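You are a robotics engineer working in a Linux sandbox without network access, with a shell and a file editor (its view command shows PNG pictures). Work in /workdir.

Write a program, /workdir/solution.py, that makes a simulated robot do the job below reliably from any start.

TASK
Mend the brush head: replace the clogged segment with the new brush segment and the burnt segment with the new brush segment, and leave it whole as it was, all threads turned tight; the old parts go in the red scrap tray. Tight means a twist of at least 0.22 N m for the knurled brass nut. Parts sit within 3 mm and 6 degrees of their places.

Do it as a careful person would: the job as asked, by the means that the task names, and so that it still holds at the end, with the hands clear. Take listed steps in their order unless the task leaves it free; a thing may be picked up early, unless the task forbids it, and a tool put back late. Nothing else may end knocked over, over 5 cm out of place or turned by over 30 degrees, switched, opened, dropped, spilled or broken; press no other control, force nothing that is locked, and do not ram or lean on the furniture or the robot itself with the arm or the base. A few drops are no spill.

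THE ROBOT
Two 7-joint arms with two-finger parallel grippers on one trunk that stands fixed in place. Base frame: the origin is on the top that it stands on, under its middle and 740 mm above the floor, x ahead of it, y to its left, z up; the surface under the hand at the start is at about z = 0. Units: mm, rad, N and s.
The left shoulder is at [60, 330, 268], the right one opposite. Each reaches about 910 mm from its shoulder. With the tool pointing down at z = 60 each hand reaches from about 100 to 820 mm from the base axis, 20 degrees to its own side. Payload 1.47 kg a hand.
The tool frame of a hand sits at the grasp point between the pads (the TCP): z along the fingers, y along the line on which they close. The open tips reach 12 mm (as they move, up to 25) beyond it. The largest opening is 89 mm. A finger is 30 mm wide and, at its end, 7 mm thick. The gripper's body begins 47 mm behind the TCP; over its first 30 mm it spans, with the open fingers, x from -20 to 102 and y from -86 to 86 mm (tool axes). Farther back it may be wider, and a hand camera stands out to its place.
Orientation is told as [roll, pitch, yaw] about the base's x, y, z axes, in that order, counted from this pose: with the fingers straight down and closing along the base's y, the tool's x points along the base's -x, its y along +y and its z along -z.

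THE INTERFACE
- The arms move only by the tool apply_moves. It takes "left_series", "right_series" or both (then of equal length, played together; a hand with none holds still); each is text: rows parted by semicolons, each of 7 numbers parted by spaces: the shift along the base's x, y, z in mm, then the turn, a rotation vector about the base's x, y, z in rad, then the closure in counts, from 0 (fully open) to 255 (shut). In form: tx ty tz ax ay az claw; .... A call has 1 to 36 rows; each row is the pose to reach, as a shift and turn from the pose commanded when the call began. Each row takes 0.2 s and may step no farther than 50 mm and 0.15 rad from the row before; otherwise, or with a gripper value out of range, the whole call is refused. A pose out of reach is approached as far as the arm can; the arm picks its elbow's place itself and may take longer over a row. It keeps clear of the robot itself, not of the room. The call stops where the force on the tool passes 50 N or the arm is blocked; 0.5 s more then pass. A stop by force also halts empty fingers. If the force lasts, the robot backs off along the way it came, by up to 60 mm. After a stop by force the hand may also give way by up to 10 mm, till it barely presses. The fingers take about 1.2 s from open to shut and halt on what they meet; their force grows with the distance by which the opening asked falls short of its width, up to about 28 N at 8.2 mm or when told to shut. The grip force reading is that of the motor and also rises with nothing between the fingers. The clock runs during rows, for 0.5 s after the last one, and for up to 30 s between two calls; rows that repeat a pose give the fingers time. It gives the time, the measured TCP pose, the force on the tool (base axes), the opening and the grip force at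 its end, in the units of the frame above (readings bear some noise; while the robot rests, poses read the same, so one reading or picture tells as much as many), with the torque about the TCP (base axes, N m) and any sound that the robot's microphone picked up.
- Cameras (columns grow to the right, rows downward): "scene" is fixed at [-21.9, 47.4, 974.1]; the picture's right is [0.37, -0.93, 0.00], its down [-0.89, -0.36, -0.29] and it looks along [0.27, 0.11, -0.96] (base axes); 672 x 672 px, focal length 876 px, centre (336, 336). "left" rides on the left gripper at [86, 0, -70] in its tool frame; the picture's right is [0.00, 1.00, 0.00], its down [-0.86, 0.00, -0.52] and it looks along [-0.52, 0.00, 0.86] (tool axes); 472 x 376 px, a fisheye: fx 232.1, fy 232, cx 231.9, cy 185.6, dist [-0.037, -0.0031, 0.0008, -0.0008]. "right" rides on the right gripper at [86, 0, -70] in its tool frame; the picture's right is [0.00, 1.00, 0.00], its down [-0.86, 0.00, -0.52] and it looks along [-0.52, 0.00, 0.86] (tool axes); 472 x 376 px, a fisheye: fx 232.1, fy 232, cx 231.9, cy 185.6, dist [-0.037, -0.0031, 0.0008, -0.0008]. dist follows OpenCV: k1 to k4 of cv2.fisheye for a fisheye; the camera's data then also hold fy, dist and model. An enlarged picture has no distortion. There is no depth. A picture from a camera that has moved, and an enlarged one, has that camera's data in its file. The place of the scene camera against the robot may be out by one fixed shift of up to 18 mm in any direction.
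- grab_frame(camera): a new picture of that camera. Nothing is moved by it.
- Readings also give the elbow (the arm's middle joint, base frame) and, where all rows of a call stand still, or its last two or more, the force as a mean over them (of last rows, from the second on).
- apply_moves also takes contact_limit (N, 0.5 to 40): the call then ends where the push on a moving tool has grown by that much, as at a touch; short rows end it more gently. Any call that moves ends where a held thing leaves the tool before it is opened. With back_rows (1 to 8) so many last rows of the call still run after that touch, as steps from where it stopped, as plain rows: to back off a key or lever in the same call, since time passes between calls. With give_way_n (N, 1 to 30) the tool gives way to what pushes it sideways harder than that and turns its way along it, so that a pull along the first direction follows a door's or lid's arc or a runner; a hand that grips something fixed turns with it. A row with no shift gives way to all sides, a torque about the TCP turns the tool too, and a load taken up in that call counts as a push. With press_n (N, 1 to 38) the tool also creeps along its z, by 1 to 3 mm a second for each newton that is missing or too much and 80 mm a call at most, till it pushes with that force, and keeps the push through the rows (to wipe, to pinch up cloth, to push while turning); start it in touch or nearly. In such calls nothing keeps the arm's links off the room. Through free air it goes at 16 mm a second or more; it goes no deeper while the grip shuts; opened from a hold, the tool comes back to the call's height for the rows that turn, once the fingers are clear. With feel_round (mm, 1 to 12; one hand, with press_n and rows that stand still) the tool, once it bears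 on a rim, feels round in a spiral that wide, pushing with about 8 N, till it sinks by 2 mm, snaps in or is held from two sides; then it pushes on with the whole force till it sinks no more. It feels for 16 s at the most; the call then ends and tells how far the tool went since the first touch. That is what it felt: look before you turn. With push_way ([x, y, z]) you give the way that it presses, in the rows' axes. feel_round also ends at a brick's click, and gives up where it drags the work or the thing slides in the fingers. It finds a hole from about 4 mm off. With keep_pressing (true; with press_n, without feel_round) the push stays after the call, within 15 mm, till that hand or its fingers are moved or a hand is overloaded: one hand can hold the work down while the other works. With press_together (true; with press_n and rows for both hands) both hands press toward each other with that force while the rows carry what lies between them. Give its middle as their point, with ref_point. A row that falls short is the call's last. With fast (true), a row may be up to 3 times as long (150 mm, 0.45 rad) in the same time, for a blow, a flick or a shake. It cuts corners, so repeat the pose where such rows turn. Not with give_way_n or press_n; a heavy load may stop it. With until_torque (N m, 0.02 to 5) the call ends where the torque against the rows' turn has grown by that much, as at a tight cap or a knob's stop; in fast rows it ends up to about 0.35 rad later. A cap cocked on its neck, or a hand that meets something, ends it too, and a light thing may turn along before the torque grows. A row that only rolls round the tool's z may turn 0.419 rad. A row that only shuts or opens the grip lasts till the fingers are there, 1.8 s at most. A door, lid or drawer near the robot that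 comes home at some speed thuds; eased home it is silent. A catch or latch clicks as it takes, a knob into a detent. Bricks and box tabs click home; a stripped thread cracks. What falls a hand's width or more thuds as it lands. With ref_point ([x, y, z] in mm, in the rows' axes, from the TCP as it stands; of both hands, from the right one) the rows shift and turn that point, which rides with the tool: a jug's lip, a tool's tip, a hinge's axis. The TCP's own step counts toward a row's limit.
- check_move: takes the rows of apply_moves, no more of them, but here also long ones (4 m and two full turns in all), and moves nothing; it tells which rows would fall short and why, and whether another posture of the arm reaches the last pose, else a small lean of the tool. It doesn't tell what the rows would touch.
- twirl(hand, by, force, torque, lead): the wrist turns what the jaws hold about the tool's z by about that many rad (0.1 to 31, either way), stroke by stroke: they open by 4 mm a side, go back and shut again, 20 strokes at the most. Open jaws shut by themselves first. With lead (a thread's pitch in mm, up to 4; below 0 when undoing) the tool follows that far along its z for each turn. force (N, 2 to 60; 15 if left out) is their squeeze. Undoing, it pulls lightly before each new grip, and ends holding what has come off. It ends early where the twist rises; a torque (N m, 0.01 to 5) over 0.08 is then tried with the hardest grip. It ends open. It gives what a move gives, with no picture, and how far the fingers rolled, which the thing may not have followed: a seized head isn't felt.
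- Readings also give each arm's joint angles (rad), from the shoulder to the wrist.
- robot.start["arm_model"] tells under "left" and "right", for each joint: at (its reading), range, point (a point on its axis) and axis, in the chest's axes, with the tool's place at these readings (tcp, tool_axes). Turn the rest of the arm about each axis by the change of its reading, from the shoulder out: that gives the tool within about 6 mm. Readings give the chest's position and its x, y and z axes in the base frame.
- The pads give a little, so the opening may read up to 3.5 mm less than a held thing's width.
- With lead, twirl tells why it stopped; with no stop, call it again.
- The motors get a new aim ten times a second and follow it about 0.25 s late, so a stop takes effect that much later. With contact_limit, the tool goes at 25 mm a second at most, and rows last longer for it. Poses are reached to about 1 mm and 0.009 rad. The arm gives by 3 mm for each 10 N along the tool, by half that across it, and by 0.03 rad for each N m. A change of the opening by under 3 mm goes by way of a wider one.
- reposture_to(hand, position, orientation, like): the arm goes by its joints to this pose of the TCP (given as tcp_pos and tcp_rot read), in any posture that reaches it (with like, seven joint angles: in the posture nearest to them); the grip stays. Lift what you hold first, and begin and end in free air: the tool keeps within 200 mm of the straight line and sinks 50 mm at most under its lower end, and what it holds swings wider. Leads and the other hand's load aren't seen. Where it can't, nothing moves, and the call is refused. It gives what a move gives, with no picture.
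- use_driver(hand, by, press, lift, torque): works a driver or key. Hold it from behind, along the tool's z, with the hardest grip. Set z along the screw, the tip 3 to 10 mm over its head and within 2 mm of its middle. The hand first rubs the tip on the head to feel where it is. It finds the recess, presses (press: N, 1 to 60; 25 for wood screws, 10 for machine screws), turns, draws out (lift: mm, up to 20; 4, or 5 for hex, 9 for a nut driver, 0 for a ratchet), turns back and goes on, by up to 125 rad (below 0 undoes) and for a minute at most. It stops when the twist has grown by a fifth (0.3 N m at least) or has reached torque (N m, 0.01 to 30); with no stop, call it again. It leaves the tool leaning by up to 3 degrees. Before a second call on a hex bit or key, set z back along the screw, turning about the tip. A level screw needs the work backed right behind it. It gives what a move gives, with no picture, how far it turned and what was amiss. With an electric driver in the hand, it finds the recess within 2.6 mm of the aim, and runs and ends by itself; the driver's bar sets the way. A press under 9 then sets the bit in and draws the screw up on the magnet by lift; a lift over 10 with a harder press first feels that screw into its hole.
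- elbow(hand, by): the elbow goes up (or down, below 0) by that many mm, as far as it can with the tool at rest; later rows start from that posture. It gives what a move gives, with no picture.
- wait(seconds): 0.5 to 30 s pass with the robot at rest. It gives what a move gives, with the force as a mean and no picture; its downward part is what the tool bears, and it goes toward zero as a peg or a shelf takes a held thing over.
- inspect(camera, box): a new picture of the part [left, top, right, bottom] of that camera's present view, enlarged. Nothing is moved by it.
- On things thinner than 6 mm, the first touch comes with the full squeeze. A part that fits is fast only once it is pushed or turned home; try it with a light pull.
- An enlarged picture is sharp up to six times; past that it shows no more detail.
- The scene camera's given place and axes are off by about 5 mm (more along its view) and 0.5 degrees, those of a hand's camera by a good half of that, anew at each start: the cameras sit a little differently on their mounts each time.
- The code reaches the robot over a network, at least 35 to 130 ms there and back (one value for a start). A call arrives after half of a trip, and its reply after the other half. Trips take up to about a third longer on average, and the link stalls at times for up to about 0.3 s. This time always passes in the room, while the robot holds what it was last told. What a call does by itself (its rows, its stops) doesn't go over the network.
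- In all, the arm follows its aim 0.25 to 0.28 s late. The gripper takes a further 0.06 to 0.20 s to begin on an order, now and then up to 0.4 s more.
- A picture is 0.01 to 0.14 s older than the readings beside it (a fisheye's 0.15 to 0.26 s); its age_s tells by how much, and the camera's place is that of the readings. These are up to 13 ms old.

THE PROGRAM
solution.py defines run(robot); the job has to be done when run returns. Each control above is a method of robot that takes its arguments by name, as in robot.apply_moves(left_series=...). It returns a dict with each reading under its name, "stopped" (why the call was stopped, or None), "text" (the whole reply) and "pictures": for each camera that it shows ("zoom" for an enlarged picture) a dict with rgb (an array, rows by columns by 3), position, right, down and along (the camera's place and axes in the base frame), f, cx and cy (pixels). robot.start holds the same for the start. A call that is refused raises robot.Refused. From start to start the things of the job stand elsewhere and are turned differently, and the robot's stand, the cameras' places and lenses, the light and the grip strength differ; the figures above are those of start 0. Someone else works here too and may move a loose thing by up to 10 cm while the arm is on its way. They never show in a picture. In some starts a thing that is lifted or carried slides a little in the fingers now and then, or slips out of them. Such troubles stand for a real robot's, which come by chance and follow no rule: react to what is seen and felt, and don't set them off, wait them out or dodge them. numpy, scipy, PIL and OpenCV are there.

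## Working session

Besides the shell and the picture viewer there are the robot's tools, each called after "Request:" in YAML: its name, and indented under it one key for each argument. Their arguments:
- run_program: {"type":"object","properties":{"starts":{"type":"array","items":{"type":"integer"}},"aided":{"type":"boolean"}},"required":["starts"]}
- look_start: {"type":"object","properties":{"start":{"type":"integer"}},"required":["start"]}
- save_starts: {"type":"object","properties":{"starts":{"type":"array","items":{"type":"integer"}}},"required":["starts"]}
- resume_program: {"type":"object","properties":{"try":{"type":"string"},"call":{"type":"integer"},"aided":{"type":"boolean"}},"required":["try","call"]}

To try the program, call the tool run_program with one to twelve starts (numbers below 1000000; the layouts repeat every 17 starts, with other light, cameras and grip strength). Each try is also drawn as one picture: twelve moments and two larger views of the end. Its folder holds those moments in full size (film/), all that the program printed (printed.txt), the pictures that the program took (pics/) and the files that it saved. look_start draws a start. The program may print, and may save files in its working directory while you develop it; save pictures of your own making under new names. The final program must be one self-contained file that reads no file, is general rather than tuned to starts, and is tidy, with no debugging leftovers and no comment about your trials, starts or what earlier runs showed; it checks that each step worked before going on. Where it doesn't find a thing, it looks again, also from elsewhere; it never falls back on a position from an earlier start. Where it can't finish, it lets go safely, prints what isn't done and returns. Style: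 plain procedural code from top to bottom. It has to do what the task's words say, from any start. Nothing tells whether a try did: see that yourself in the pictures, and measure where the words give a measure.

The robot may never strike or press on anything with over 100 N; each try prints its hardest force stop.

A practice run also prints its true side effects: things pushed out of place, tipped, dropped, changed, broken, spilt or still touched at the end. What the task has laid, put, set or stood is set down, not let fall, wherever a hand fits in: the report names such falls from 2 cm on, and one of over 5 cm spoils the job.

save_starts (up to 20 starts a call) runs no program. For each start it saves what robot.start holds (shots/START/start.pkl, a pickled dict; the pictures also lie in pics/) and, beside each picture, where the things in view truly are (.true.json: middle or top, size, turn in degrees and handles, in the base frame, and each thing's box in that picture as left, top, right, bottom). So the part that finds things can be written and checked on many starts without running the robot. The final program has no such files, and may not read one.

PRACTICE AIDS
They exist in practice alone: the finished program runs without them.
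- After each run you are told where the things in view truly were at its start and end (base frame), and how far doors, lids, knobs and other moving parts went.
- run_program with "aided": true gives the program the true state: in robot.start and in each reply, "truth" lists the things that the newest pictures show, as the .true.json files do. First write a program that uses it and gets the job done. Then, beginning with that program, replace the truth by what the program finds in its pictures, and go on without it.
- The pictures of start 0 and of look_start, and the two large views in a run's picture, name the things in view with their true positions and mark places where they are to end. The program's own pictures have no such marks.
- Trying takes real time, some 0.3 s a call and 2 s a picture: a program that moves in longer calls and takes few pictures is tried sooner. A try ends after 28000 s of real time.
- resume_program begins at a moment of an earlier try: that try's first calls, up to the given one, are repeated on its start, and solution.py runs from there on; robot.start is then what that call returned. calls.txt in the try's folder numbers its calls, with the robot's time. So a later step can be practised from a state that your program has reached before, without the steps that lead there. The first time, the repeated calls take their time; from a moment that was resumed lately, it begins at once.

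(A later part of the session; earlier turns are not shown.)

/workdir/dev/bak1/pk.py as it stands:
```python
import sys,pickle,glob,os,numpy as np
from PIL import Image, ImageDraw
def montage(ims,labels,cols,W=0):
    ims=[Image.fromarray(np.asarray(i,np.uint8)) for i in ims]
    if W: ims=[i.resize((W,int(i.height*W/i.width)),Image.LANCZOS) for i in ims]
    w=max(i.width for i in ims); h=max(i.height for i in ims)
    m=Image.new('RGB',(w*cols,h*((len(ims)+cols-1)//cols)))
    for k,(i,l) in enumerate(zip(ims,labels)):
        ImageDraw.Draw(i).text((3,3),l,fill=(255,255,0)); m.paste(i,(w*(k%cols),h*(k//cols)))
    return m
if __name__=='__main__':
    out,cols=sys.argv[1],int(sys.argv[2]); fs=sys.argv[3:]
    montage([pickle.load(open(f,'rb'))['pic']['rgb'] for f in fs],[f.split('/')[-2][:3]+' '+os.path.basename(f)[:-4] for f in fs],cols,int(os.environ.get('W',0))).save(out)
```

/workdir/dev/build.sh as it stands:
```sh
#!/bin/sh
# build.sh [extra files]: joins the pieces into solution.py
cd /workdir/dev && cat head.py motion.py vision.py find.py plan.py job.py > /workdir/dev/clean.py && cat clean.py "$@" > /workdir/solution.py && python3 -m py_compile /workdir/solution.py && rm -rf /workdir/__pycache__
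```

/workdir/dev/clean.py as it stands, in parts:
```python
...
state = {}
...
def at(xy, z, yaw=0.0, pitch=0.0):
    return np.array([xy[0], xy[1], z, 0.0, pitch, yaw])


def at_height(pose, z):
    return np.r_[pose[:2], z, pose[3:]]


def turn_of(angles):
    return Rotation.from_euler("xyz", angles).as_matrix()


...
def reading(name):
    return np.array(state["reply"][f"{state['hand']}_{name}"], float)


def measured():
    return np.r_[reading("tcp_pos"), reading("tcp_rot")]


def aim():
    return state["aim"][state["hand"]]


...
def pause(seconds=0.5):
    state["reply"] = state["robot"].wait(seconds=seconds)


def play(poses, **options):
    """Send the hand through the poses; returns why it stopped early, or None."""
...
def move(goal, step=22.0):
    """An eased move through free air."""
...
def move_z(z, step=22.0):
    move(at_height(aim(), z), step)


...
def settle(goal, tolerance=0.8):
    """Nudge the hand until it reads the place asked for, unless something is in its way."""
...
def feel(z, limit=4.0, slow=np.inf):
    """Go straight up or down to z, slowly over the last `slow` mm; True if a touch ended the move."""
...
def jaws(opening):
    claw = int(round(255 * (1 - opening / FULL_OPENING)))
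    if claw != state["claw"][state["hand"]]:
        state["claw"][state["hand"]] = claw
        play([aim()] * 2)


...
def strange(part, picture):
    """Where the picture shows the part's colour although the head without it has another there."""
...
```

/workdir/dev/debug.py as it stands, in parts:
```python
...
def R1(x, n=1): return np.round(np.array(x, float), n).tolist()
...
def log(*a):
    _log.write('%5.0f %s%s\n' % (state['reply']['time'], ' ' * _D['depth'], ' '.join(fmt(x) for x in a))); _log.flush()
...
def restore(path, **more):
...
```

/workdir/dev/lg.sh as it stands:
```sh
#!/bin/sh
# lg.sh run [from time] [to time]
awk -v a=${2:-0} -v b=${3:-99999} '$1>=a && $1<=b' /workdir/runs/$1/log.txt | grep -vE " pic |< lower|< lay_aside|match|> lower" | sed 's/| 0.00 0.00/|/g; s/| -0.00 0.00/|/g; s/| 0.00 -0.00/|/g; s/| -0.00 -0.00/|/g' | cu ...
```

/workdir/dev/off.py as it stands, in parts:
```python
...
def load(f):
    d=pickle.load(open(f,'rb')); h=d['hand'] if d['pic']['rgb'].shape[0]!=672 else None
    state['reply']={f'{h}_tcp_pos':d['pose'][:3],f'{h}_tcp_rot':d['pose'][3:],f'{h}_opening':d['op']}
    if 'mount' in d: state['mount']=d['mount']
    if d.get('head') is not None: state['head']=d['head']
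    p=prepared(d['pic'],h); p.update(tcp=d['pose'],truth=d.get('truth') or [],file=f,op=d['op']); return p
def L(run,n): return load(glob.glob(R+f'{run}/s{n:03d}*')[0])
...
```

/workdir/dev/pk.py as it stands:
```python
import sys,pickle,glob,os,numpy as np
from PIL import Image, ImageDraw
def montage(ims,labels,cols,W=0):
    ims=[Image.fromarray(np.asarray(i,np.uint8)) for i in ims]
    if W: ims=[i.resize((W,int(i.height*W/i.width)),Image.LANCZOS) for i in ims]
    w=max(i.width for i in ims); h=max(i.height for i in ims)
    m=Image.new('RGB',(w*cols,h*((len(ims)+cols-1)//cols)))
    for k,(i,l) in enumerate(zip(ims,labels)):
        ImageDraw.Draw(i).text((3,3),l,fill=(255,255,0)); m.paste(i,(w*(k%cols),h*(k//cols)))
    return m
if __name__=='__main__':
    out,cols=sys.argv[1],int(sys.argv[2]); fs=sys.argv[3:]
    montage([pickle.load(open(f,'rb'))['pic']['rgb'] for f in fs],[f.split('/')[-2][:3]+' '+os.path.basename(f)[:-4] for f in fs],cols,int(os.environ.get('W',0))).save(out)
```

```bash
cd /workdir; ls runs | tail -15; W=170 dev/lg.sh 024_start47 0 420 | head -150
```

```text
022_start48
022_start50
023_start34
024_start17
024_start25
024_start34
024_start35
024_start36
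024_start37
024_start39
024_start42
024_start43
024_start44
024_start47
024_start50
    0 find_head [394.5, 102.5]
    0 > survey
    0  > take_turn left
   21  find_head [400.0, 92.0]
   21  fit_edges brightness [400.0 92.0 0.0 | 0.00] -> [399.3 96.0 0.0 | 0.00] agree 0.30 
   39  fit_edges brightness [399.3 96.0 0.0 | 0.00] -> [399.5 96.1 0.0 | 0.00] agree 0.63 (2.08, -1.02, -4.33, 0.01, -0.00, -0.00)
   39  name_segments (good segment, good segment, burnt segment, good segment, clogged segment, good segment) [399.5 96.1 0.0 | -0.26]
   39  find_tray [501.9 210.7 0.0 | 2.62] TRUE-err [-2.1, -2.3] z18.0 dyaw 0.0
   39 < survey ((good segment, good segment, burnt segment, good segment, clogged segment, good segment), (good segment, good segment))
   39 > undo_nut brass nut
   48  feel 107.50 6.00 -> False z 107.40 F [0.3, -0.1, -0.5] op 46.50
   53  close_on brass nut True op 33.30 [399.7 95.4 107.4 | 0.04] wrist -2.50
   56  turn_nut 5.00 -> None z 81.19 tq -0.01 F [-1.7, -2.4, 3.1] wrist 2.50
   63  close_on brass nut True op 33.90 [399.9 95.6 108.5 | 0.03] wrist -2.50
   66  turn_nut 5.00 -> None z 82.39 tq -0.01 F [-0.9, -2.4, 0.7] wrist 2.50
   72  close_on brass nut True op 33.10 [399.8 95.5 110.1 | 0.04] wrist -2.50
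   76  turn_nut 5.00 -> None z 83.58 tq -0.03 F [-0.4, -2.4, 0.1] wrist 2.50
   82  close_on brass nut True op 34.10 [399.8 95.4 110.7 | 0.04] wrist -2.50
   85  turn_nut 5.00 -> None z 84.77 tq -0.01 F [-0.7, -2.1, -1.6] wrist 2.50
   92  close_on brass nut True op 33.50 [400.1 95.6 112.1 | 0.04] wrist -2.50
   95  turn_nut 5.00 -> None z 85.97 tq -0.02 F [-0.6, -2.8, 0.0] wrist 2.50
  101  close_on brass nut True op 33.50 [400.1 95.4 112.8 | 0.03] wrist -2.50
  105  turn_nut 5.00 -> None z 87.16 tq 0.01 F [-1.0, -2.6, -1.8] wrist 2.50
  106  feel 119.66 6.00 -> True z 114.00 F [-1.7, -1.8, 0.0] op 33.50
  113  close_on brass nut True op 33.50 [399.1 95.6 114.6 | 0.04] wrist -2.50
  117  turn_nut 5.00 -> None z 88.36 tq -0.03 F [-1.4, -3.8, -0.1] wrist 2.50
  118  feel 120.86 6.00 -> True z 115.90 F [-1.2, -3.3, 0.4] op 33.50
  126  close_on brass nut True op 33.20 [400.1 95.5 116.4 | 0.03] wrist -2.51
  129  turn_nut 5.00 -> None z 89.55 tq -0.02 F [1.9, -3.6, -1.0] wrist 2.50
  130  feel 122.05 6.00 -> False z 121.20 F [0.4, 0.7, -1.1] op 33.20
  130 > lay_aside brass nut left
  136  go_to_best 96 -> [239.5 96.1 27.5 | -2.09] wrist 2.0 span 295
  142   feel 2.50 4.00 41 -> True z 28.00 F [0.4, 0.3, 0.8] op 33.20
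  146   let_go brass nut bench [239.5 96.1 0.0 | -2.09]
  146 > pick_from_head washer
  152  go_to_best 12 -> [399.5 96.1 98.3 | 2.62] wrist 0.1 span 412
  157  feel 98.80 5.00 8 -> False z 99.50 F [0.2, -0.3, 0.7] op 38.80
  160  close_on washer True op 26.90 [399.7 95.8 98.4 | 2.61] wrist 0.08
  160 > lay_aside washer left
  163  ! go_to_best Dropped the washer slipped out of the fingers
  163 ! lay_aside Dropped the washer slipped out of the fingers
  163 > go_after washer
  188  find_on_head washer [380.0, 68.0, 62.6] TRUE-err [1.0, 2.0] z62.0 dyaw -80.0
  188 > pick_from_head clamp disc
  192  go_to_best 12 -> [399.5 96.1 86.0 | 1.05] wrist -1.5 span 412
  198  feel 86.50 5.00 8 -> False z 86.00 F [1.1, -0.1, -0.2] op 51.80
  202  close_on clamp disc True op 38.90 [399.4 95.9 86.4 | 1.04] wrist -1.49
  202 > lay_aside clamp disc left
  208  go_to_best 96 -> [343.5 328.1 32.0 | 2.09] wrist -1.0 span 283
  214   feel 7.00 4.00 41 -> True z 32.50 F [0.6, 0.2, 0.2] op 38.90
  219   let_go clamp disc bench [343.5 328.1 0.0 | 1.05]
  219 > pick_from_bench washer left
  219  > search washer
  222   go_to_best 24 -> [343.5 328.1 170.0 | 2.09] wrist -1.0 span 283
  222   fit_edges redness [357.0 296.6 4.7 | 0.00] -> [358.0 296.2 4.7 | 0.00] agree 1.00 
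  222   locate washer True [358.0 296.2 4.7 | 0.00] TRUE-err [-0.0, 1.2] z8.0 dyaw -140.0
  222  < search True
  224  go_to_best 12 -> [358.0 296.2 31.0 | 2.09] wrist -0.9 span 300
  227  fit_edges redness [356.7 298.3 4.7 | 0.00] -> [358.4 295.5 4.7 | 0.00] agree 0.75 
  227  locate washer True [358.4 295.5 4.7 | 0.00] TRUE-err [0.4, 0.5] z8.0 dyaw -140.0
  232  feel 31.50 5.00 8 -> False z 31.90 F [-1.2, -0.7, -0.4] op 38.50
  238  close_on washer True op 25.70 [358.7 295.7 31.0 | -0.01 -0.00 2.09] wrist -0.93
  238 > lay_aside washer left
  238  REPLY apply_moves {} stopped= stopped in row 10 (left hand): the held thing left the tool; the commanded pose is now the measured one | 
  241  ! go_to_best Dropped the washer slipped out of the fingers
  241 ! lay_aside Dropped the washer slipped out of the fingers
  241 > go_after washer
  244 > pick_from_bench washer left
  244  > search washer
  249   go_to_best 24 -> [360.0 295.3 170.0 | 2.09] wrist -0.9 span 302
  249   fit_edges redness [352.8 293.5 4.7 | 0.00] -> [354.0 291.9 4.7 | 0.00] agree 0.90 
  249   locate washer True [354.0 291.9 4.7 | 0.00] TRUE-err [0.0, 0.9] z8.0 dyaw -149.0
  249  < search True
  250  go_to_best 12 -> [354.0 291.9 31.0 | 2.09] wrist -0.9 span 296
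  254  fit_edges redness [352.3 294.9 4.7 | 0.00] -> [354.5 291.3 4.7 | 0.00] agree 0.70 
  254  locate washer True [354.5 291.3 4.7 | 0.00] TRUE-err [0.5, 0.3] z8.0 dyaw -149.0
  259  feel 31.50 5.00 8 -> False z 31.30 F [0.6, -0.2, 0.5] op 38.50
  261  close_on washer True op 26.00 [355.6 291.2 31.3 | 2.09] wrist -0.92
  261 > lay_aside washer left
  269  go_to_best 96 -> [367.5 -55.9 26.3 | 2.09] wrist -0.1 span 493
  271   REPLY apply_moves {'contact_limit': 4.0} stopped= stopped in row 8 (left hand): the held thing left the tool; the commanded pose is now the measured one | 
  273   ! feel Dropped the washer slipped out of the fingers
  273  ! lower Dropped the washer slipped out of the fingers
  273 ! lay_aside Dropped the washer slipped out of the fingers
  273 > go_after washer
  303  find_on_head washer [438.6, 21.0, 120.9] TRUE-err [68.6, 79.0] z4.0 dyaw -142.0
  303 > pick_astray washer
  305  go_to_best 24 -> [438.6 21.0 145.9 | 0.52] wrist -1.9 span 489
  310  feel 133.86 4.00 30 -> False z 133.10 F [0.0, -0.5, 0.1] op 44.40
  314  close_on washer False op 40.60 [438.8 20.9 133.3 | 0.52] wrist -1.94
  321  go_to_best 24 -> [438.6 21.0 145.9 | 2.09] wrist -0.4 span 489
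  325  feel 133.86 4.00 30 -> False z 133.60 F [-0.2, 0.1, -0.6] op 44.40
  329  close_on washer False op 40.90 [438.3 20.5 133.6 | 2.09] wrist -0.36
  332  go_to_best 24 -> [438.6 21.0 145.9 | 2.09] wrist -0.4 span 489
  336  feel 133.86 4.00 30 -> False z 133.80 F [-0.5, -0.9, 0.2] op 44.30
  340  close_on washer False op 41.30 [438.1 21.6 133.8 | 2.09] wrist -0.37
  340 ! pick_astray Dropped the washer could not be taken off the head
  340 > go_after washer
  369  find_on_head washer [438.9, 21.0, 120.9] TRUE-err [68.9, 79.0] z4.0 dyaw -142.0
  369 > pick_astray washer
  371  go_to_best 24 -> [438.9 21.0 145.9 | 0.52] wrist -1.9 span 489
  376  feel 133.94 4.00 30 -> False z 132.90 F [0.1, 0.2, -0.4] op 43.60
  380  close_on washer False op 41.10 [439.3 21.6 132.9 | 0.52] wrist -1.94
  387  go_to_best 24 -> [438.9 21.0 145.9 | 2.09] wrist -0.4 span 489
  391  feel 133.94 4.00 30 -> False z 134.60 F [0.3, -0.2, 0.0] op 43.80
  394  close_on washer False op 41.20 [438.3 21.7 134.6 | 2.10] wrist -0.36
  398  go_to_best 24 -> [438.9 21.0 145.9 | 2.09] wrist -0.4 span 489
  402  feel 133.94 4.00 30 -> False z 134.30 F [0.2, 0.0, 0.8] op 43.90
  406  close_on washer False op 40.90 [438.6 20.9 134.2 | -0.01 -0.00 2.10] wrist -0.36
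  406 ! pick_astray Dropped the washer could not be taken off the head
  406 > go_after washer
```

```bash
cd /workdir; for r in runs/0*; do if [ -f $r/log.txt ]; then grep -E "! (feel|go_to_best|centre_over_stud|seat_segment|put_on_stud|lower|start_nut|lay_aside|scrap|undo_nut).*slipped" $r/log.txt | awk -v r=$(basename $r) '{k=$1; if (k!=last) print r, $0; last=k}'; fi; done | cut -c1-150; echo; grep -h "close_on washer True" runs/02[0-4]*/log.txt | awk '{print $6, $9}' | sort -n | tr '\n' ';'
```

```text
021_start17   172  ! go_to_best Dropped the washer slipped out of the fingers
021_start25   165  ! go_to_best Dropped the washer slipped out of the fingers
024_start17   630   ! go_to_best Dropped the brass nut slipped out of the fingers
024_start17   634  ! feel Dropped the brass nut slipped out of the fingers
024_start25   447  ! centre_over_stud Dropped the washer slipped out of the fingers
024_start47   163  ! go_to_best Dropped the washer slipped out of the fingers
024_start47   241  ! go_to_best Dropped the washer slipped out of the fingers
024_start47   273   ! feel Dropped the washer slipped out of the fingers

25.60 98.5;25.70 100.6;25.70 31.0;25.70 99.8;25.90 25.9;25.90 98.1;26.00 26.8;26.00 31.3;26.00 31.8;26.00 98.2;26.00 99.9;26.10 27.1;26.10 98.8;26.10 99.7;26.20 26.7;26.20 98.7;26.20 98.9;26.50 97.8;26.60 26.7;26.60 26.8;26.70 97.8;26.70 97.9;26.70 98.2;26.70 98.8;26.80 26.1;26.80 26.2;26.80 26.7;26.90 25.6;26.90 26.9;26.90 98.4;26.90 98.4;26.90 98.7;27.00 26.7;27.00 98.7;27.10 25.7;27.10 26.6;27.10 97.9;27.20 98.3;27.30 26.6;27.30 97.7;27.30 98.2;27.30 99.4;27.30 99.7;27.40 98.3;27.50 26.5;27.50 31.4;27.60 26.1;27.70 97.9;27.90 26.6;27.90 98.7;28.10 123.4;28.10 26.3;28.10 31.2;28.10 31.8;28.10 99.1;28.20 98.2;28.20 98.3;28.20 98.8;28.30 27.0;28.30 97.8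;
```

```bash
cd /workdir; ls runs/024_start47 | head; cat runs/024_start47/calls.txt | sed -n 1,5p; grep -n "" runs/024_start47/calls.txt | awk 'NR>60 && NR<100' | cut -c1-160
```

```text
calls.txt
film
film.png
log.txt
pics
printed.txt
s001_survey.pkl
s002_survey.pkl
s003_survey.pkl
s004_survey.pkl
1 0.2 s check_move
2 2.4 s apply_moves
3 7.6 s reposture_to
4 7.6 s check_move
5 9.2 s apply_moves
61:61 131.9 s apply_moves
62:62 132.0 s check_move
63:63 135.5 s apply_moves
64:64 137.5 s apply_moves
65:65 141.9 s apply_moves
66:66 143.2 s apply_moves
67:67 146.4 s apply_moves
68:68 146.5 s check_move
69:69 151.8 s apply_moves
70:70 153.0 s apply_moves
71:71 154.5 s apply_moves
72:72 156.7 s apply_moves
73:73 157.5 s apply_moves
74:74 158.2 s apply_moves
75:75 159.0 s apply_moves
76:76 160.5 s apply_moves
77:77 162.9 s apply_moves
78:78 164.4 s wait
79:79 166.2 s apply_moves
80:80 166.2 s check_move
81:81 172.8 s apply_moves
82:82 174.6 s apply_moves
83:83 174.8 s inspect
84:84 174.9 s check_move
85:85 181.6 s apply_moves
86:86 181.7 s inspect
87:87 181.8 s check_move
88:88 188.5 s apply_moves
89:89 188.6 s inspect
90:90 188.9 s check_move
91:91 191.8 s apply_moves
92:92 193.4 s apply_moves
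93:93 194.9 s apply_moves
94:94 197.7 s apply_moves
95:95 198.5 s apply_moves
96:96 199.2 s apply_moves
97:97 200.0 s apply_moves
98:98 201.5 s apply_moves
99:99 204.1 s apply_moves
```

```bash
cd /workdir; cat dev/exp2.py; awk '$2>236 && $2<276' runs/024_start47/calls.txt; ls runs/024_start47/*.pkl | head -30; for r in runs/02[1-4]*; do echo -n "$(basename $r): "; grep -E "feel .* 4.00 41 -> True" $r/log.txt | awk '{printf "%s(%.1f) ", $NF, $9-$3-25}'; echo; done
```

```text
import re
def mend(to_do):
    P=restore('022_start34/s011',empty=[4]); log(list(P), state['head'])
    part=min((p for p in state['parts'] if p['name']=='new segment'),key=lambda p:span(p['pose'],'left'))
    part['pose']=at((146,239.5),0,-0.89); things=obstacles(part)
    for i in range(6): log(i,pocket_pose(i))
    base=holding_at(part,part['pose'],plain_grip(part,np.pi))
    move(np.r_[base[:2]+110*unit(bearing(base,'left')),162,base[3:]])
    out=[]
    for skew,lean,shift,higher in product((-0.4,-0.2,0,0.2,0.4),(0,-0.1,-0.2,-0.3),(-8,0,8,16),(0,10,18)):
        g=frame(at(shift*unit(np.pi+skew),part['hold']-12+higher,np.pi+skew,lean))@frame(at((0,0),12))
        pose=holding_at(part,part['pose'],g); c=clearance(pose,45,things)
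        if c<-7: continue
        row=[]
        for up in (0,30,60):
            t=state['robot'].r.check_move(**series(path(aim(),pose+[0,0,up,0,0,0],np.linspace(0,1,7)[1:])))['text']
            m=re.search(r'fall short: row ([\d, ]+) \(row \d+: ([^;]*); short by ([\d.]+)',t)
            row.append('ok' if not m else m[1].replace(', ','')+m[2].split()[-1][:2]+m[3])
            if m: break
        log('skew',skew,'lean',lean,'shift',shift,'higher',higher,'clear %.1f'%c,row,R1([span(p,'left') for p in placed(np.array([[0,0,47],[0,0,150],[0,0,270]]),pose)],0))
def stand_back(): pass
122 236.4 s apply_moves
123 238.0 s apply_moves
124 240.7 s apply_moves
125 242.3 s wait
126 244.0 s apply_moves
127 245.6 s apply_moves
128 247.4 s apply_moves
129 247.4 s check_move
130 248.8 s apply_moves
131 248.8 s inspect
132 248.9 s check_move
133 250.3 s apply_moves
134 252.1 s apply_moves
135 254.0 s apply_moves
136 254.1 s inspect
137 255.5 s apply_moves
138 258.6 s apply_moves
139 259.4 s apply_moves
140 260.9 s apply_moves
141 264.3 s apply_moves
142 264.4 s check_move
143 268.7 s apply_moves
144 270.7 s apply_moves
145 272.8 s apply_moves
146 274.4 s wait
147 275.9 s apply_moves
runs/024_start47/s001_survey.pkl
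runs/024_start47/s002_survey.pkl
runs/024_start47/s003_survey.pkl
runs/024_start47/s004_survey.pkl
runs/024_start47/s005_survey.pkl
runs/024_start47/s006_go_after.pkl
runs/024_start47/s007_go_after.pkl
runs/024_start47/s008_go_after.pkl
runs/024_start47/s009_search.pkl
runs/024_start47/s010_pick_from_bench.pkl
runs/024_start47/s011_search.pkl
runs/024_start47/s012_pick_from_bench.pkl
runs/024_start47/s013_go_after.pkl
runs/024_start47/s014_go_after.pkl
runs/024_start47/s015_go_after.pkl
runs/024_start47/s016_go_after.pkl
runs/024_start47/s017_go_after.pkl
runs/024_start47/s018_go_after.pkl
runs/024_start47/s019_go_after.pkl
runs/024_start47/s020_go_after.pkl
runs/024_start47/s021_go_after.pkl
runs/024_start47/s022_go_after.pkl
runs/024_start47/s023_go_after.pkl
runs/024_start47/s024_go_after.pkl
runs/024_start47/s025_go_after.pkl
runs/024_start47/s026_go_after.pkl
runs/024_start47/s027_go_after.pkl
runs/024_start47/s028_go_after.pkl
runs/024_start47/s029_go_after.pkl
runs/024_start47/s030_go_after.pkl
021_start17: 
021_start19: 
021_start20: 
021_start21: 
021_start24: 
021_start25: 
021_start29: 
021_start32: 
022_start34: 
022_start35: 
022_start36: 
022_start37: 
022_start39: 
022_start42: 
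022_start43: 
022_start44: 
022_start45: 
022_start47: 
022_start48: 
022_start50: 
023_start34: 
024_start17: 33.80(0.6) 28.30(-0.5) 39.90(0.6) 32.00(0.4) 31.90(0.2) 32.40(0.3) 
024_start25: 34.20(0.4) 26.10(-0.1) 38.30(-0.1) 32.00(0.3) 32.10(6.6) 
024_start34: 33.60(0.4) 28.20(0.0) 40.00(0.5) 31.80(0.4) 32.20(-0.1) 32.60(-0.2) 32.00(0.3) 
024_start35: 38.60(0.3) 28.10(1.3) 
024_start36: 38.80(0.6) 28.10(0.9) 
024_start37: 34.10(0.5) 27.90(0.2) 40.10(-0.3) 32.20(0.4) 32.20(0.1) 31.90(0.6) 32.10(0.4) 
024_start39: 33.60(1.9) 33.90(0.2) 28.10(-0.5) 28.10(-0.1) 38.80(-0.2) 32.00(-0.2) 
024_start42: 33.90(0.1) 26.30(0.2) 38.80(-0.4) 
024_start43: 33.60(0.4) 26.90(-0.2) 38.40(0.1) 32.20(3.3) 30.40(0.5) 38.80(-0.2) 27.50(1.1) 25.80(5.8) 26.20(-0.2) 38.90(-0.2) 
024_start44: 33.80(0.2) 28.20(-0.1) 38.30(0.9) 32.30(0.7) 
024_start47: 33.20(0.5) 38.90(0.5) 
024_start50: 34.30(0.0) 46.60(-22.9) 38.70(0.7) 26.00(1.9) 32.10(-0.2) 
```

```bash
cd /workdir; cat > dev/exp3.py <<'E'
def T(name):
    r = state['robot'].r.inspect(camera=state['hand'], box=[150, 150, 320, 320])
    t=[t for t in r['truth'] if name in t['name']]
    return t[0] if t else None
def rel(tag):
    t=T('washer')
    if t is None: return log(tag,'unseen')
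    log(tag,'rel',R1((np.array(t['centre'])-measured()[:3])@turn_of(measured()[3:])),{k:v for k,v in t.items() if k in('yaw','tilt','size')}.__repr__(),'op',float(reading('opening')),'gf',float(reading('grasp_force')),'z',measured()[2])
    return t
def mend(to_do):
    P=restore('024_start47/s012'); w=P['washer']; state['held']=None
    log(repr(T('washer')))
    for k,(claw,dz) in enumerate(((255,0),(255,0),(195,0),(195,0),(255,-1.2),(255,-1.2),(255,2))):
        jaws(42); move_z(70); t=T('washer'); c=np.array(t['centre'])
        goal=at(c,c[2]-4+26.3+dz,aim()[5]); move(at_height(goal,70)); feel(goal[2]+.5,5,8); settle(goal,.5)
        state['claw'][state['hand']]=claw; play([aim()]*2); rel('%d claw %d dz %.1f shut'%(k,claw,dz))
        move_z(goal[2]+15); rel(' +15')
        move_z(goal[2]+120,14); t=rel(' +120')
        if t and t['centre'][2]>60:
            pause(5); rel(' wait'); move_z(goal[2]+20); rel(' down'); feel(goal[2]-2,4,20)
def stand_back(): pass
E
dev/build.sh debug.py exp3.py
```

```text
(no output)
```

Request:
resume_program:
  try: "024_start47"
  call: 136
  aided: true

```text
start 47: the program ran to its end; ended at 439 s after 142 calls; force stops 0; side effects: br washer is still touched; picture: runs/025_start47/film.png
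truly, at the start (base frame, mm): brush segment middle [303.0, 198.0, 26.0], turned -162.0 degrees; brush segment middle [415.0, 38.0, 72.0], turned -75.0 degrees; brush segment middle [457.0, 80.0, 72.0], turned -15.0 degrees; brush segment middle [442.0, 138.0, 72.0], turned 45.0 degrees; brush segment middle [283.0, -59.0, 26.0], turned 70.0 degrees; brush segment middle [342.0, 111.0, 72.0], turned 165.0 degrees; clamp disc middle [400.0, 95.0, 63.0], turned -135.0 degrees; knurled brass nut middle [400.0, 95.0, 88.0], turned -135.0 degrees; clogged segment middle [357.0, 53.0, 72.0], turned -135.0 degrees; burnt segment middle [384.0, 153.0, 72.0], turned 105.0 degrees; red scrap tray top [504.0, 213.0, 4.0], turned 150.0 degrees; leaflet middle [575.0, -80.0, 133.0], turned -135.0 degrees; scrap tray middle [504.0, 213.0, 18.0], turned 150.0 degrees
truly, at the end (base frame, mm): brush segment middle [303.0, 198.0, 26.0], turned -162.0 degrees; brush segment middle [415.0, 38.0, 72.0], turned -75.0 degrees; brush segment middle [457.0, 80.0, 72.0], turned -15.0 degrees; brush segment middle [442.0, 138.0, 72.0], turned 45.0 degrees; brush segment middle [283.0, -59.0, 26.0], turned 70.0 degrees; brush segment middle [342.0, 111.0, 72.0], turned 165.0 degrees; clamp disc middle [343.0, 327.0, 9.0], turned -75.0 degrees; steel washer middle [355.0, 290.0, 8.0], turned 142.0 degrees; knurled brass nut middle [240.0, 96.0, 8.0], turned -49.0 degrees; clogged segment middle [357.0, 53.0, 72.0], turned -135.0 degrees; burnt segment middle [384.0, 153.0, 72.0], turned 105.0 degrees; red scrap tray top [504.0, 213.0, 4.0], turned 150.0 degrees; scrap tray middle [504.0, 213.0, 18.0], turned 150.0 degrees; leaflet middle [575.0, -80.0, 133.0], turned -135.0 degrees
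sim time 439
```

```bash
cd /workdir; grep -v " feel " runs/025_start47/log.txt | cut -c1-260
```

```text
  254 {'name': 'steel washer', 'centre': [354.0, 291.0, 8.0], 'size': [28.0, 28.0, 8.0], 'yaw': 149.0, 'tilt': 180, 'foot_top_z': [4.0, 12.0]}
  264 0 claw 255 dz 0.0 shut rel (-0.60, -0.50, -22.40) {'size': [28.0, 28.0, 8.0], 'yaw': 148.0, 'tilt': 180} op 26.50 gf 28.30 z 30.40
  265  +15 rel (-0.90, 0.10, -22.30) {'size': [28.0, 28.0, 8.0], 'yaw': 148.0, 'tilt': 180} op 26.50 gf 28.00 z 45.30
  268  +120 rel (-0.60, -0.40, -22.10) {'size': [28.0, 28.0, 8.0], 'yaw': 148.0, 'tilt': 180} op 26.50 gf 28.30 z 151.10
  273  wait rel (-0.70, -0.30, -23.00) {'size': [28.0, 28.0, 8.0], 'yaw': 148.0, 'tilt': 180} op 26.50 gf 28.10 z 151.00
  276  down rel (-0.70, 0.60, -22.20) {'size': [28.0, 28.0, 8.0], 'yaw': 148.0, 'tilt': 180} op 26.50 gf 28.20 z 51.20
  288 1 claw 255 dz 0.0 shut rel (-0.50, 0.50, -22.10) {'size': [28.0, 28.0, 8.0], 'yaw': 142.0, 'tilt': 180} op 25.60 gf 27.70 z 30.10
  290  +15 rel (0.00, 0.10, -22.20) {'size': [28.0, 28.0, 8.0], 'yaw': 142.0, 'tilt': 180} op 25.60 gf 27.50 z 45.20
  292  +120 rel (-0.80, 0.50, -22.10) {'size': [28.0, 28.0, 8.0], 'yaw': 142.0, 'tilt': 180} op 25.60 gf 27.90 z 150.10
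  298  wait rel (-0.80, 0.50, -22.10) {'size': [28.0, 28.0, 8.0], 'yaw': 142.0, 'tilt': 180} op 25.60 gf 27.70 z 150.10
  300  down rel (-0.70, 0.20, -21.40) {'size': [28.0, 28.0, 8.0], 'yaw': 142.0, 'tilt': 180} op 25.60 gf 28.80 z 50.40
  316 2 claw 195 dz 0.0 shut rel (0.10, -0.50, -22.40) {'size': [28.0, 28.0, 8.0], 'yaw': 142.0, 'tilt': 180} op 25.80 gf 13.90 z 30.40
  317  +15 rel (-0.10, -0.60, -22.20) {'size': [28.0, 28.0, 8.0], 'yaw': 142.0, 'tilt': 180} op 25.80 gf 14.00 z 45.20
  320  +120 rel (-0.90, -0.20, -23.50) {'size': [28.0, 28.0, 8.0], 'yaw': 142.0, 'tilt': 180} op 25.80 gf 14.00 z 149.50
  326  wait rel (-0.40, 0.60, -24.30) {'size': [28.0, 28.0, 8.0], 'yaw': 142.0, 'tilt': 180} op 25.80 gf 13.90 z 149.30
  328  down rel (-0.30, 0.50, -24.10) {'size': [28.0, 28.0, 8.0], 'yaw': 142.0, 'tilt': 180} op 25.80 gf 14.40 z 50.10
  345 3 claw 195 dz 0.0 shut rel (-0.80, -0.10, -22.40) {'size': [28.0, 28.0, 8.0], 'yaw': 143.0, 'tilt': 180} op 26.00 gf 14.40 z 30.40
  346  +15 rel (-0.50, 0.40, -23.00) {'size': [28.0, 28.0, 8.0], 'yaw': 143.0, 'tilt': 180} op 26.00 gf 14.00 z 45.00
  349  +120 rel (-0.60, -0.30, -22.20) {'size': [28.0, 28.0, 8.0], 'yaw': 143.0, 'tilt': 180} op 26.00 gf 13.80 z 151.20
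  355  wait rel (-0.30, 0.50, -22.00) {'size': [28.0, 28.0, 8.0], 'yaw': 143.0, 'tilt': 180} op 26.00 gf 13.70 z 151.00
  357  down rel (-0.30, -0.60, -22.20) {'size': [28.0, 28.0, 8.0], 'yaw': 143.0, 'tilt': 180} op 26.00 gf 13.70 z 49.20
  368 4 claw 255 dz -1.2 shut rel (0.00, 0.20, -21.50) {'size': [28.0, 28.0, 8.0], 'yaw': 143.0, 'tilt': 180} op 25.70 gf 27.80 z 29.50
  370  +15 rel (0.40, -0.60, -21.70) {'size': [28.0, 28.0, 8.0], 'yaw': 143.0, 'tilt': 180} op 25.70 gf 27.80 z 43.70
  372  +120 rel (0.10, -0.20, -21.50) {'size': [28.0, 28.0, 8.0], 'yaw': 143.0, 'tilt': 180} op 25.70 gf 27.90 z 148.50
  378  wait rel (0.10, -0.20, -21.30) {'size': [28.0, 28.0, 8.0], 'yaw': 143.0, 'tilt': 180} op 25.70 gf 27.70 z 148.30
  380  down rel (-0.00, 0.40, -21.90) {'size': [28.0, 28.0, 8.0], 'yaw': 143.0, 'tilt': 180} op 25.70 gf 27.60 z 48.90
  398 5 claw 255 dz -1.2 shut rel (0.90, -0.10, -21.10) {'size': [28.0, 28.0, 8.0], 'yaw': 143.0, 'tilt': 180} op 26.00 gf 28.00 z 29.10
  399  +15 rel (1.10, 0.10, -21.50) {'size': [28.0, 28.0, 8.0], 'yaw': 143.0, 'tilt': 180} op 26.00 gf 28.40 z 44.50
  402  +120 rel (1.10, 0.50, -21.20) {'size': [28.0, 28.0, 8.0], 'yaw': 143.0, 'tilt': 180} op 26.00 gf 27.60 z 150.20
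  407  wait rel (1.10, 0.40, -21.10) {'size': [28.0, 28.0, 8.0], 'yaw': 143.0, 'tilt': 180} op 26.00 gf 28.30 z 150.10
  410  down rel (1.10, -0.10, -21.50) {'size': [28.0, 28.0, 8.0], 'yaw': 143.0, 'tilt': 180} op 26.00 gf 28.30 z 49.50
  424 6 claw 255 dz 2.0 shut rel (-0.70, -0.60, -24.40) {'size': [28.0, 28.0, 8.0], 'yaw': 142.0, 'tilt': 180} op 25.50 gf 27.80 z 32.40
  425  +15 rel (-0.90, 0.00, -24.60) {'size': [28.0, 28.0, 8.0], 'yaw': 142.0, 'tilt': 180} op 25.50 gf 28.20 z 46.60
  428  +120 rel (0.10, 0.20, -24.40) {'size': [28.0, 28.0, 8.0], 'yaw': 142.0, 'tilt': 180} op 25.50 gf 27.90 z 151.40
  434  wait rel (0.10, 0.20, -24.40) {'size': [28.0, 28.0, 8.0], 'yaw': 142.0, 'tilt': 180} op 25.50 gf 27.80 z 151.40
  436  down rel (-0.20, -0.40, -24.30) {'size': [28.0, 28.0, 8.0], 'yaw': 142.0, 'tilt': 180} op 25.50 gf 28.10 z 52.30
```

```bash
cd /workdir; W=260 dev/lg.sh 024_start17 590 700; tail -30 runs/024_start17/log.txt | cut -c1-150 | head -8; echo; grep -hE "feel 1[12][0-9.]* 6.00" runs/02[2-4]*/log.txt | awk '{print $3-$8, $6, $12}' | sort -k2,2 -k1,1n | awk '{printf "%s %s %s; ", $2,$1,$3}' | cut -c1-3000
```

```text
  593  go_to_best 12 -> [208.6 90.1 27.5 | -1.05] wrist 0.9 span 446
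  596  fit_edges redness [208.7 90.3 0.0 | 0.00] -> [208.4 90.7 0.0 | 0.00] agree 0.80 
  596  locate brass nut True [208.4 90.7 0.0 | 0.00] TRUE-err [0.4, 0.7] z8.0 dyaw -33.0
  602  feel 28.00 5.00 8 -> False z 28.50 F [0.0, -0.3, 0.7] op 46.10
  604  close_on brass nut True op 33.70 [208.2 91.0 27.4 | -1.04] wrist 0.86
  604 > start_nut brass nut
  604  > centre_over_stud brass nut 89.00 2.50
  614   fit_edges redness [265.2 249.0 110.7 | 1.64] -> [265.3 248.8 109.7 | 1.64] agree 0.33 
  617  < centre_over_stud [264.5 250.3 117.5 | 0.59]
  620  feel 112.50 4.00 -> True z 116.50 F [0.3, -0.3, 0.5] op 33.70
  626  turn_nut -5.00 -> None z 87.81 tq 0.02 F [0.4, -6.6, 2.7] wrist -2.50
  627  feel 119.56 6.00 -> False z 115.20 F [1.4, -2.7, -5.5] op 33.70
  627  > centre_over_stud brass nut 89.00 2.50
  627   REPLY apply_moves {} stopped= stopped in row 5 (right hand): the force on the tool passed its limit at 50 N (the readings are from after the stop); the commanded pose is now the measured one | stops so far: 1, the hardest at 50 N
  629  ! centre_over_stud Trouble the right hand was stopped on its way: stopped in row 5 (right hand): the force on the tool passed its limit at 50 N (the readings are from after the stop); the commanded pose is now the measured one
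  629 ! start_nut Trouble the right hand was stopped on its way: stopped in row 5 (right hand): the force on the tool passed its limit at 50 N (the readings are from after the stop); the commanded pose is now the measured one
  629 > stand_back
  629  > lay_aside brass nut right
  629   REPLY apply_moves {} stopped= stopped in row 5 (right hand): the held thing left the tool; the commanded pose is now the measured one | stops so far: 1, the hardest at 50 N
  630   ! go_to_best Dropped the brass nut slipped out of the fingers
  630  ! lay_aside Dropped the brass nut slipped out of the fingers
  634  ! feel Dropped the brass nut slipped out of the fingers
  634 ! stand_back Dropped the brass nut slipped out of the fingers
  File "solution.py", line 241, in move
    stop = play(path(aim(), goal, s ** 3 * (10 - 15 * s + 6 * s * s)))
  File "solution.py", line 212, in play
    raise Dropped(f"the {state['held']['name']} slipped out of the fingers")
<run_path>.Dropped: the brass nut slipped out of the fingers

During handling of the above exception, another exception occurred:


False -0.75 -0.8]; False -0.45 -2.0]; False -0.36 -0.3]; False -0.34 -1.0]; False -0.25 -0.3]; False -0.25 -1.7]; False 0.05 -1.3]; False 0.15 -0.7]; False 0.16 -0.3]; False 0.3 -1.3]; False 0.35 -0.1]; False 0.35 -0.7]; False 0.35 -0.8]; False 0.35 -1.1]; False 0.45 -0.5]; False 0.65 -0.5]; False 0.65 -1.6]; False 0.65 0.2]; False 0.7 -0.6]; False 0.76 -0.4]; False 0.85 -0.2]; False 0.85 -0.9]; False 0.85 -1.1]; False 0.95 -1.6]; False 1.25 -0.3]; False 1.64 -0.2]; False 4.36 -5.5]; True 4.06 -0.2]; True 4.06 -1.3]; True 4.06 0.0]; True 4.06 0.0]; True 4.06 0.1]; True 4.16 -1.1]; True 4.16 0.3]; True 4.16 1.3]; True 4.26 0.0]; True 4.33 0.8]; True 4.36 -0.8]; True 4.36 -0.8]; True 4.36 1.5]; True 4.46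 -0.3]; True 4.46 -1.1]; True 4.46 0.0]; True 4.46 0.8]; True 4.56 -0.3]; True 4.56 -0.6]; True 4.56 -1.1]; True 4.56 0.1]; True 4.56 0.4]; True 4.56 0.4]; True 4.56 1.3]; True 4.57 -0.1]; True 4.66 -1.1]; True 4.66 0.1]; True 4.73 -1.4]; True 4.76 0.1]; True 4.76 0.2]; True 4.76 0.4]; True 4.86 -0.2]; True 4.86 -0.3]; True 4.86 -0.3]; True 4.86 -0.4]; True 4.96 -0.1]; True 4.96 0.1]; True 4.96 0.4]; True 5.06 -0.2]; True 5.06 0.1]; True 5.06 0.3]; True 5.06 0.3]; True 5.06 0.4]; True 5.16 0.0]; True 5.16 0.2]; True 5.16 0.3]; True 5.16 0.3]; True 5.16 1.3]; True 5.21 -0.5]; True 5.26 0.7]; True 5.26 1.1]; True 5.26 1.6]; True 5.36 -1.0]; True 5.36 0.2]; True 5.38 0.8]; True 5.43 -2.1]; True 5.56 -0.5]; True 5.66 0.0]; True 5.76 -0.2]; True 5.86 -0.1]; True 5.86 0.2]; 
```

```bash
cd /workdir; cat > dev/t.py <<'E'
exec(open('/workdir/dev/off.py').read())
ims=[];lab=[]
for run,ns,name in (('024_start47',(13,14,15),'washer'),('024_start47',(6,7,8),'washer')):
    ps=[L(run,n) for n in ns]; d=pickle.load(open(ps[0]['file'],'rb')); state['parts']=d['parts']
    part=[p for p in d['parts'] if p['name']==name][0]
    for p in ps:
        s=strange(part,p); ims+=[p['rgb'],np.dstack([s*255]*3)]; lab+=[run,'']
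montage(ims,lab,6,300).save('/workdir/pics/a.png'); print(ps[0]['rgb'].shape)
E
python3 dev/t.py
```

```text
(472, 472, 3)
```

View /workdir/pics/a.png

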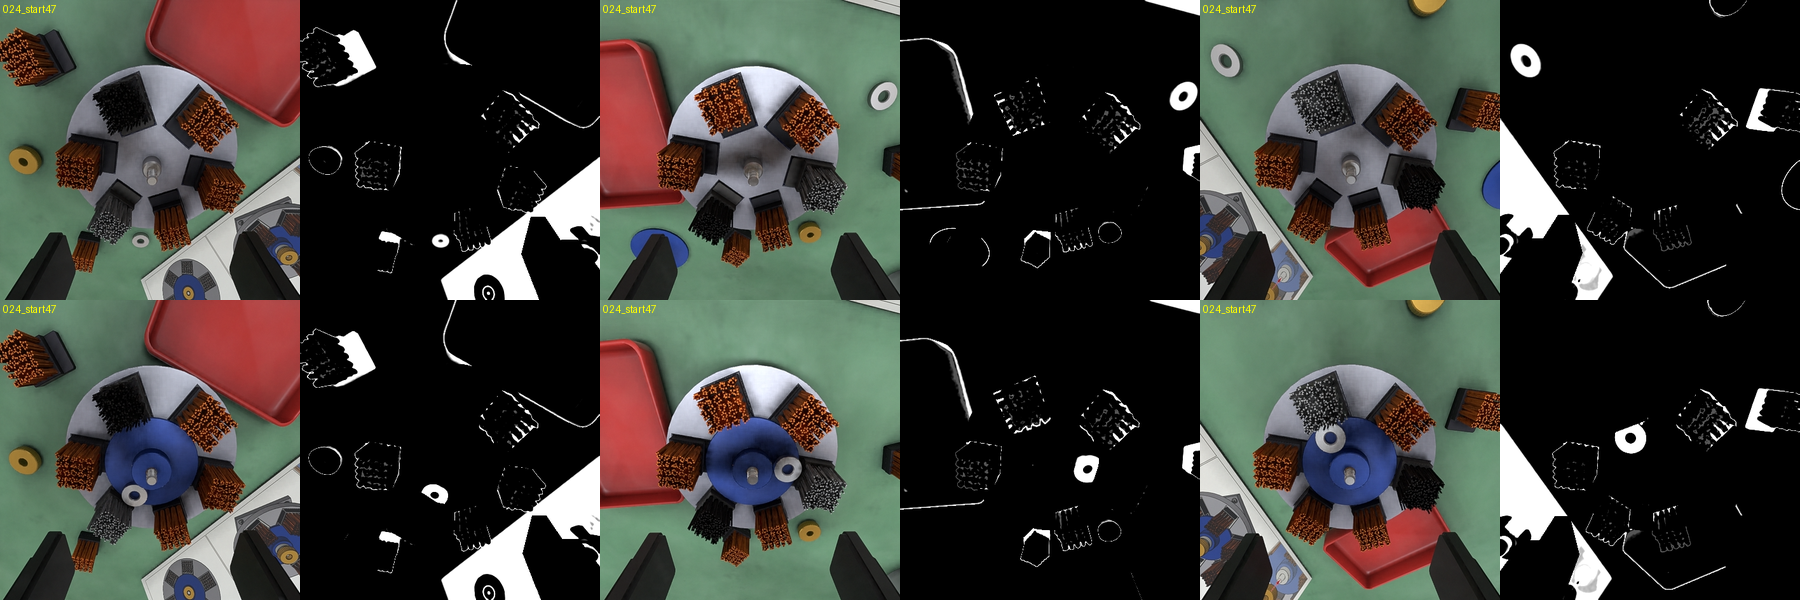

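```bash
cd /workdir; W=150 dev/lg.sh 024_start50 | grep -vE "turn_nut|close_on brass|fit_edges" | awk '$1>125' | tail -62
```

```text
  381  go_to_best 4 -> [235.7 137.8 30.7 | -1.57] wrist 2.4 span 260
  384  locate washer True [235.4 143.4 18.7 | 1.57 0.00 0.00] TRUE-err [-0.6, 6.4] z17.0 dyaw -179.0
  389  feel 31.20 5.00 8 -> False z 31.40 F [-0.1, -0.3, 0.1] op 48.60
  391  close_on washer True op 26.00 [235.7 139.2 31.8 | -1.57] wrist 2.40
  391 > lay_aside washer left
  397  go_to_best 96 -> [330.7 250.7 26.0 | -1.57] wrist 1.9 span 282
  403   feel 1.00 4.00 41 -> True z 27.90 F [-0.6, 0.7, -0.1] op 26.00
  408   let_go washer bench [330.7 255.2 14.0 | 1.57 0.00 -0.00]
  408 > measure_pockets
  416 > pick_from_head clogged segment
  422  go_to_best 300 -> [388.3 84.3 93.0 | -2.35] wrist 1.4 span 410
  428  feel 93.50 5.00 8 -> False z 93.90 F [0.5, -0.7, -0.1] op 44.80
  431  close_on clogged segment True op 32.10 [388.1 84.4 92.6 | -2.35] wrist 1.44
  431 > scrap clogged segment
  437  go_to_best 24 -> [575.4 244.6 51.0 | -2.36] wrist 0.9 span 522
  437  > follow_tray
  437   find_tray [600.9 269.5 0.0 | 0.79] TRUE-err [-4.1, -2.5] z18.0 dyaw -180.0
  437  < follow_tray True
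  445   feel 26.00 4.00 41 -> True z 50.80 F [0.8, 0.2, 1.0] op 32.10
  449   let_go clogged segment tray [571.2 239.8 4.0 | -2.36]
  449  locate clogged segment True [567.7 238.8 0.0 | -2.36] TRUE-err [-3.0, -1.0] z30.0 dyaw 0.0
  449 < scrap True
  449 > pick_from_bench good segment left
  449  > search good segment
  455   go_to_best 24 -> [374.2 -29.3 170.0 | 3.93] wrist 1.6 span 477
  455   locate good segment True [371.8 -30.7 0.0 | 0.13] TRUE-err [-1.2, -0.1] z26.0 dyaw 4.5
  455  < search True
  468  go_to_best 300 -> [371.8 -30.7 47.0 | 0.13] wrist -2.2 span 477
  472  locate good segment True [372.5 -31.6 0.0 | 0.00] TRUE-err [-0.5, -0.9] z26.0 dyaw -3.0
  476  feel 47.50 5.00 8 -> False z 47.50 F [-0.1, -0.4, 0.0] op 45.10
  479  close_on good segment True op 31.90 [373.0 -31.7 47.5 | 0.00] wrist -2.28
  485 FORCED DROP (seat_segment, good, 0, bench, -0.60) [314.8 -12.8 162.2 | -0.00 -0.60 0.00]
  485 REPLY apply_moves {} stopped= None | heard: thud
  489 > go_after good segment
  523  find_on_head good segment None list8
  523 > pick_from_bench good segment left
  523  > search good segment
  526   go_to_best 24 -> [314.9 -12.2 170.0 | 0.55] wrist -1.7 span 427
  526   locate good segment True [352.5 -52.7 16.0 | 0.00 1.57 5.11] TRUE-err [-11.1, 25.1] z17.0 dyaw -89.5
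  526  < search True
  541  go_to_best 3 -> [363.8 -80.1 29.0 | -1.18] wrist 2.9 span 510
  544  locate good segment True [402.7 -117.1 16.0 | 0.00 1.57 2.49] TRUE-err [39.2, -39.4] z17.0 dyaw 120.5
  557  go_to_best 3 -> [366.5 -89.3 29.0 | -0.00 0.95 2.49] wrist 0.3 span 519
  559  locate good segment True [352.1 -54.0 17.0 | 1.57 0.00 0.39] TRUE-err [-11.4, 23.8] z17.0 dyaw 0.5
  572  go_to_best 3 -> [363.5 -81.4 29.0 | -1.18] wrist 2.9 span 511
  574  locate good segment True [402.7 -116.5 16.0 | 0.00 1.57 2.49] TRUE-err [39.1, -38.8] z17.0 dyaw 120.5
  586  go_to_best 3 -> [366.5 -88.7 29.0 | -0.00 0.95 2.49] wrist 0.3 span 519
  588  locate good segment True [352.5 -53.7 17.0 | 1.57 0.00 0.39] TRUE-err [-11.1, 24.0] z17.0 dyaw 0.5
  601  go_to_best 3 -> [363.8 -81.2 29.0 | -1.18] wrist 2.9 span 511
  603  locate good segment True [403.1 -116.9 16.0 | 0.00 1.57 2.49] TRUE-err [39.5, -39.1] z17.0 dyaw 120.5
  615  go_to_best 3 -> [366.8 -89.1 29.0 | -0.00 0.95 2.49] wrist 0.3 span 519
  617  locate good segment True [352.4 -53.2 17.0 | 1.57 0.00 0.39] TRUE-err [-11.2, 24.6] z17.0 dyaw 0.5
  630  go_to_best 3 -> [363.7 -80.6 29.0 | -1.18] wrist 2.9 span 511
  632  locate good segment True [402.7 -116.8 16.0 | 0.00 1.57 2.49] TRUE-err [39.1, -39.1] z17.0 dyaw 120.5
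  644  go_to_best 3 -> [366.4 -89.0 29.0 | -0.00 0.95 2.49] wrist 0.3 span 519
  646  locate good segment True [352.1 -53.7 17.0 | 1.57 0.00 0.39] TRUE-err [-11.5, 24.1] z17.0 dyaw 0.5
  659  go_to_best 3 -> [363.4 -81.1 29.0 | -1.18] wrist 2.9 span 511
  661  locate good segment True [402.9 -117.3 16.0 | 0.00 1.57 2.49] TRUE-err [39.3, -39.6] z17.0 dyaw 120.5
  674  go_to_best 3 -> [366.7 -89.5 29.0 | -0.00 0.95 2.49] wrist 0.3 span 520
  676  locate good segment True [353.4 -53.3 17.0 | 1.57 0.00 0.39] TRUE-err [-10.2, 24.4] z17.0 dyaw 0.5
  676 ! pick_from_bench Trouble the good segment could not be picked up
  676 > stand_back
```

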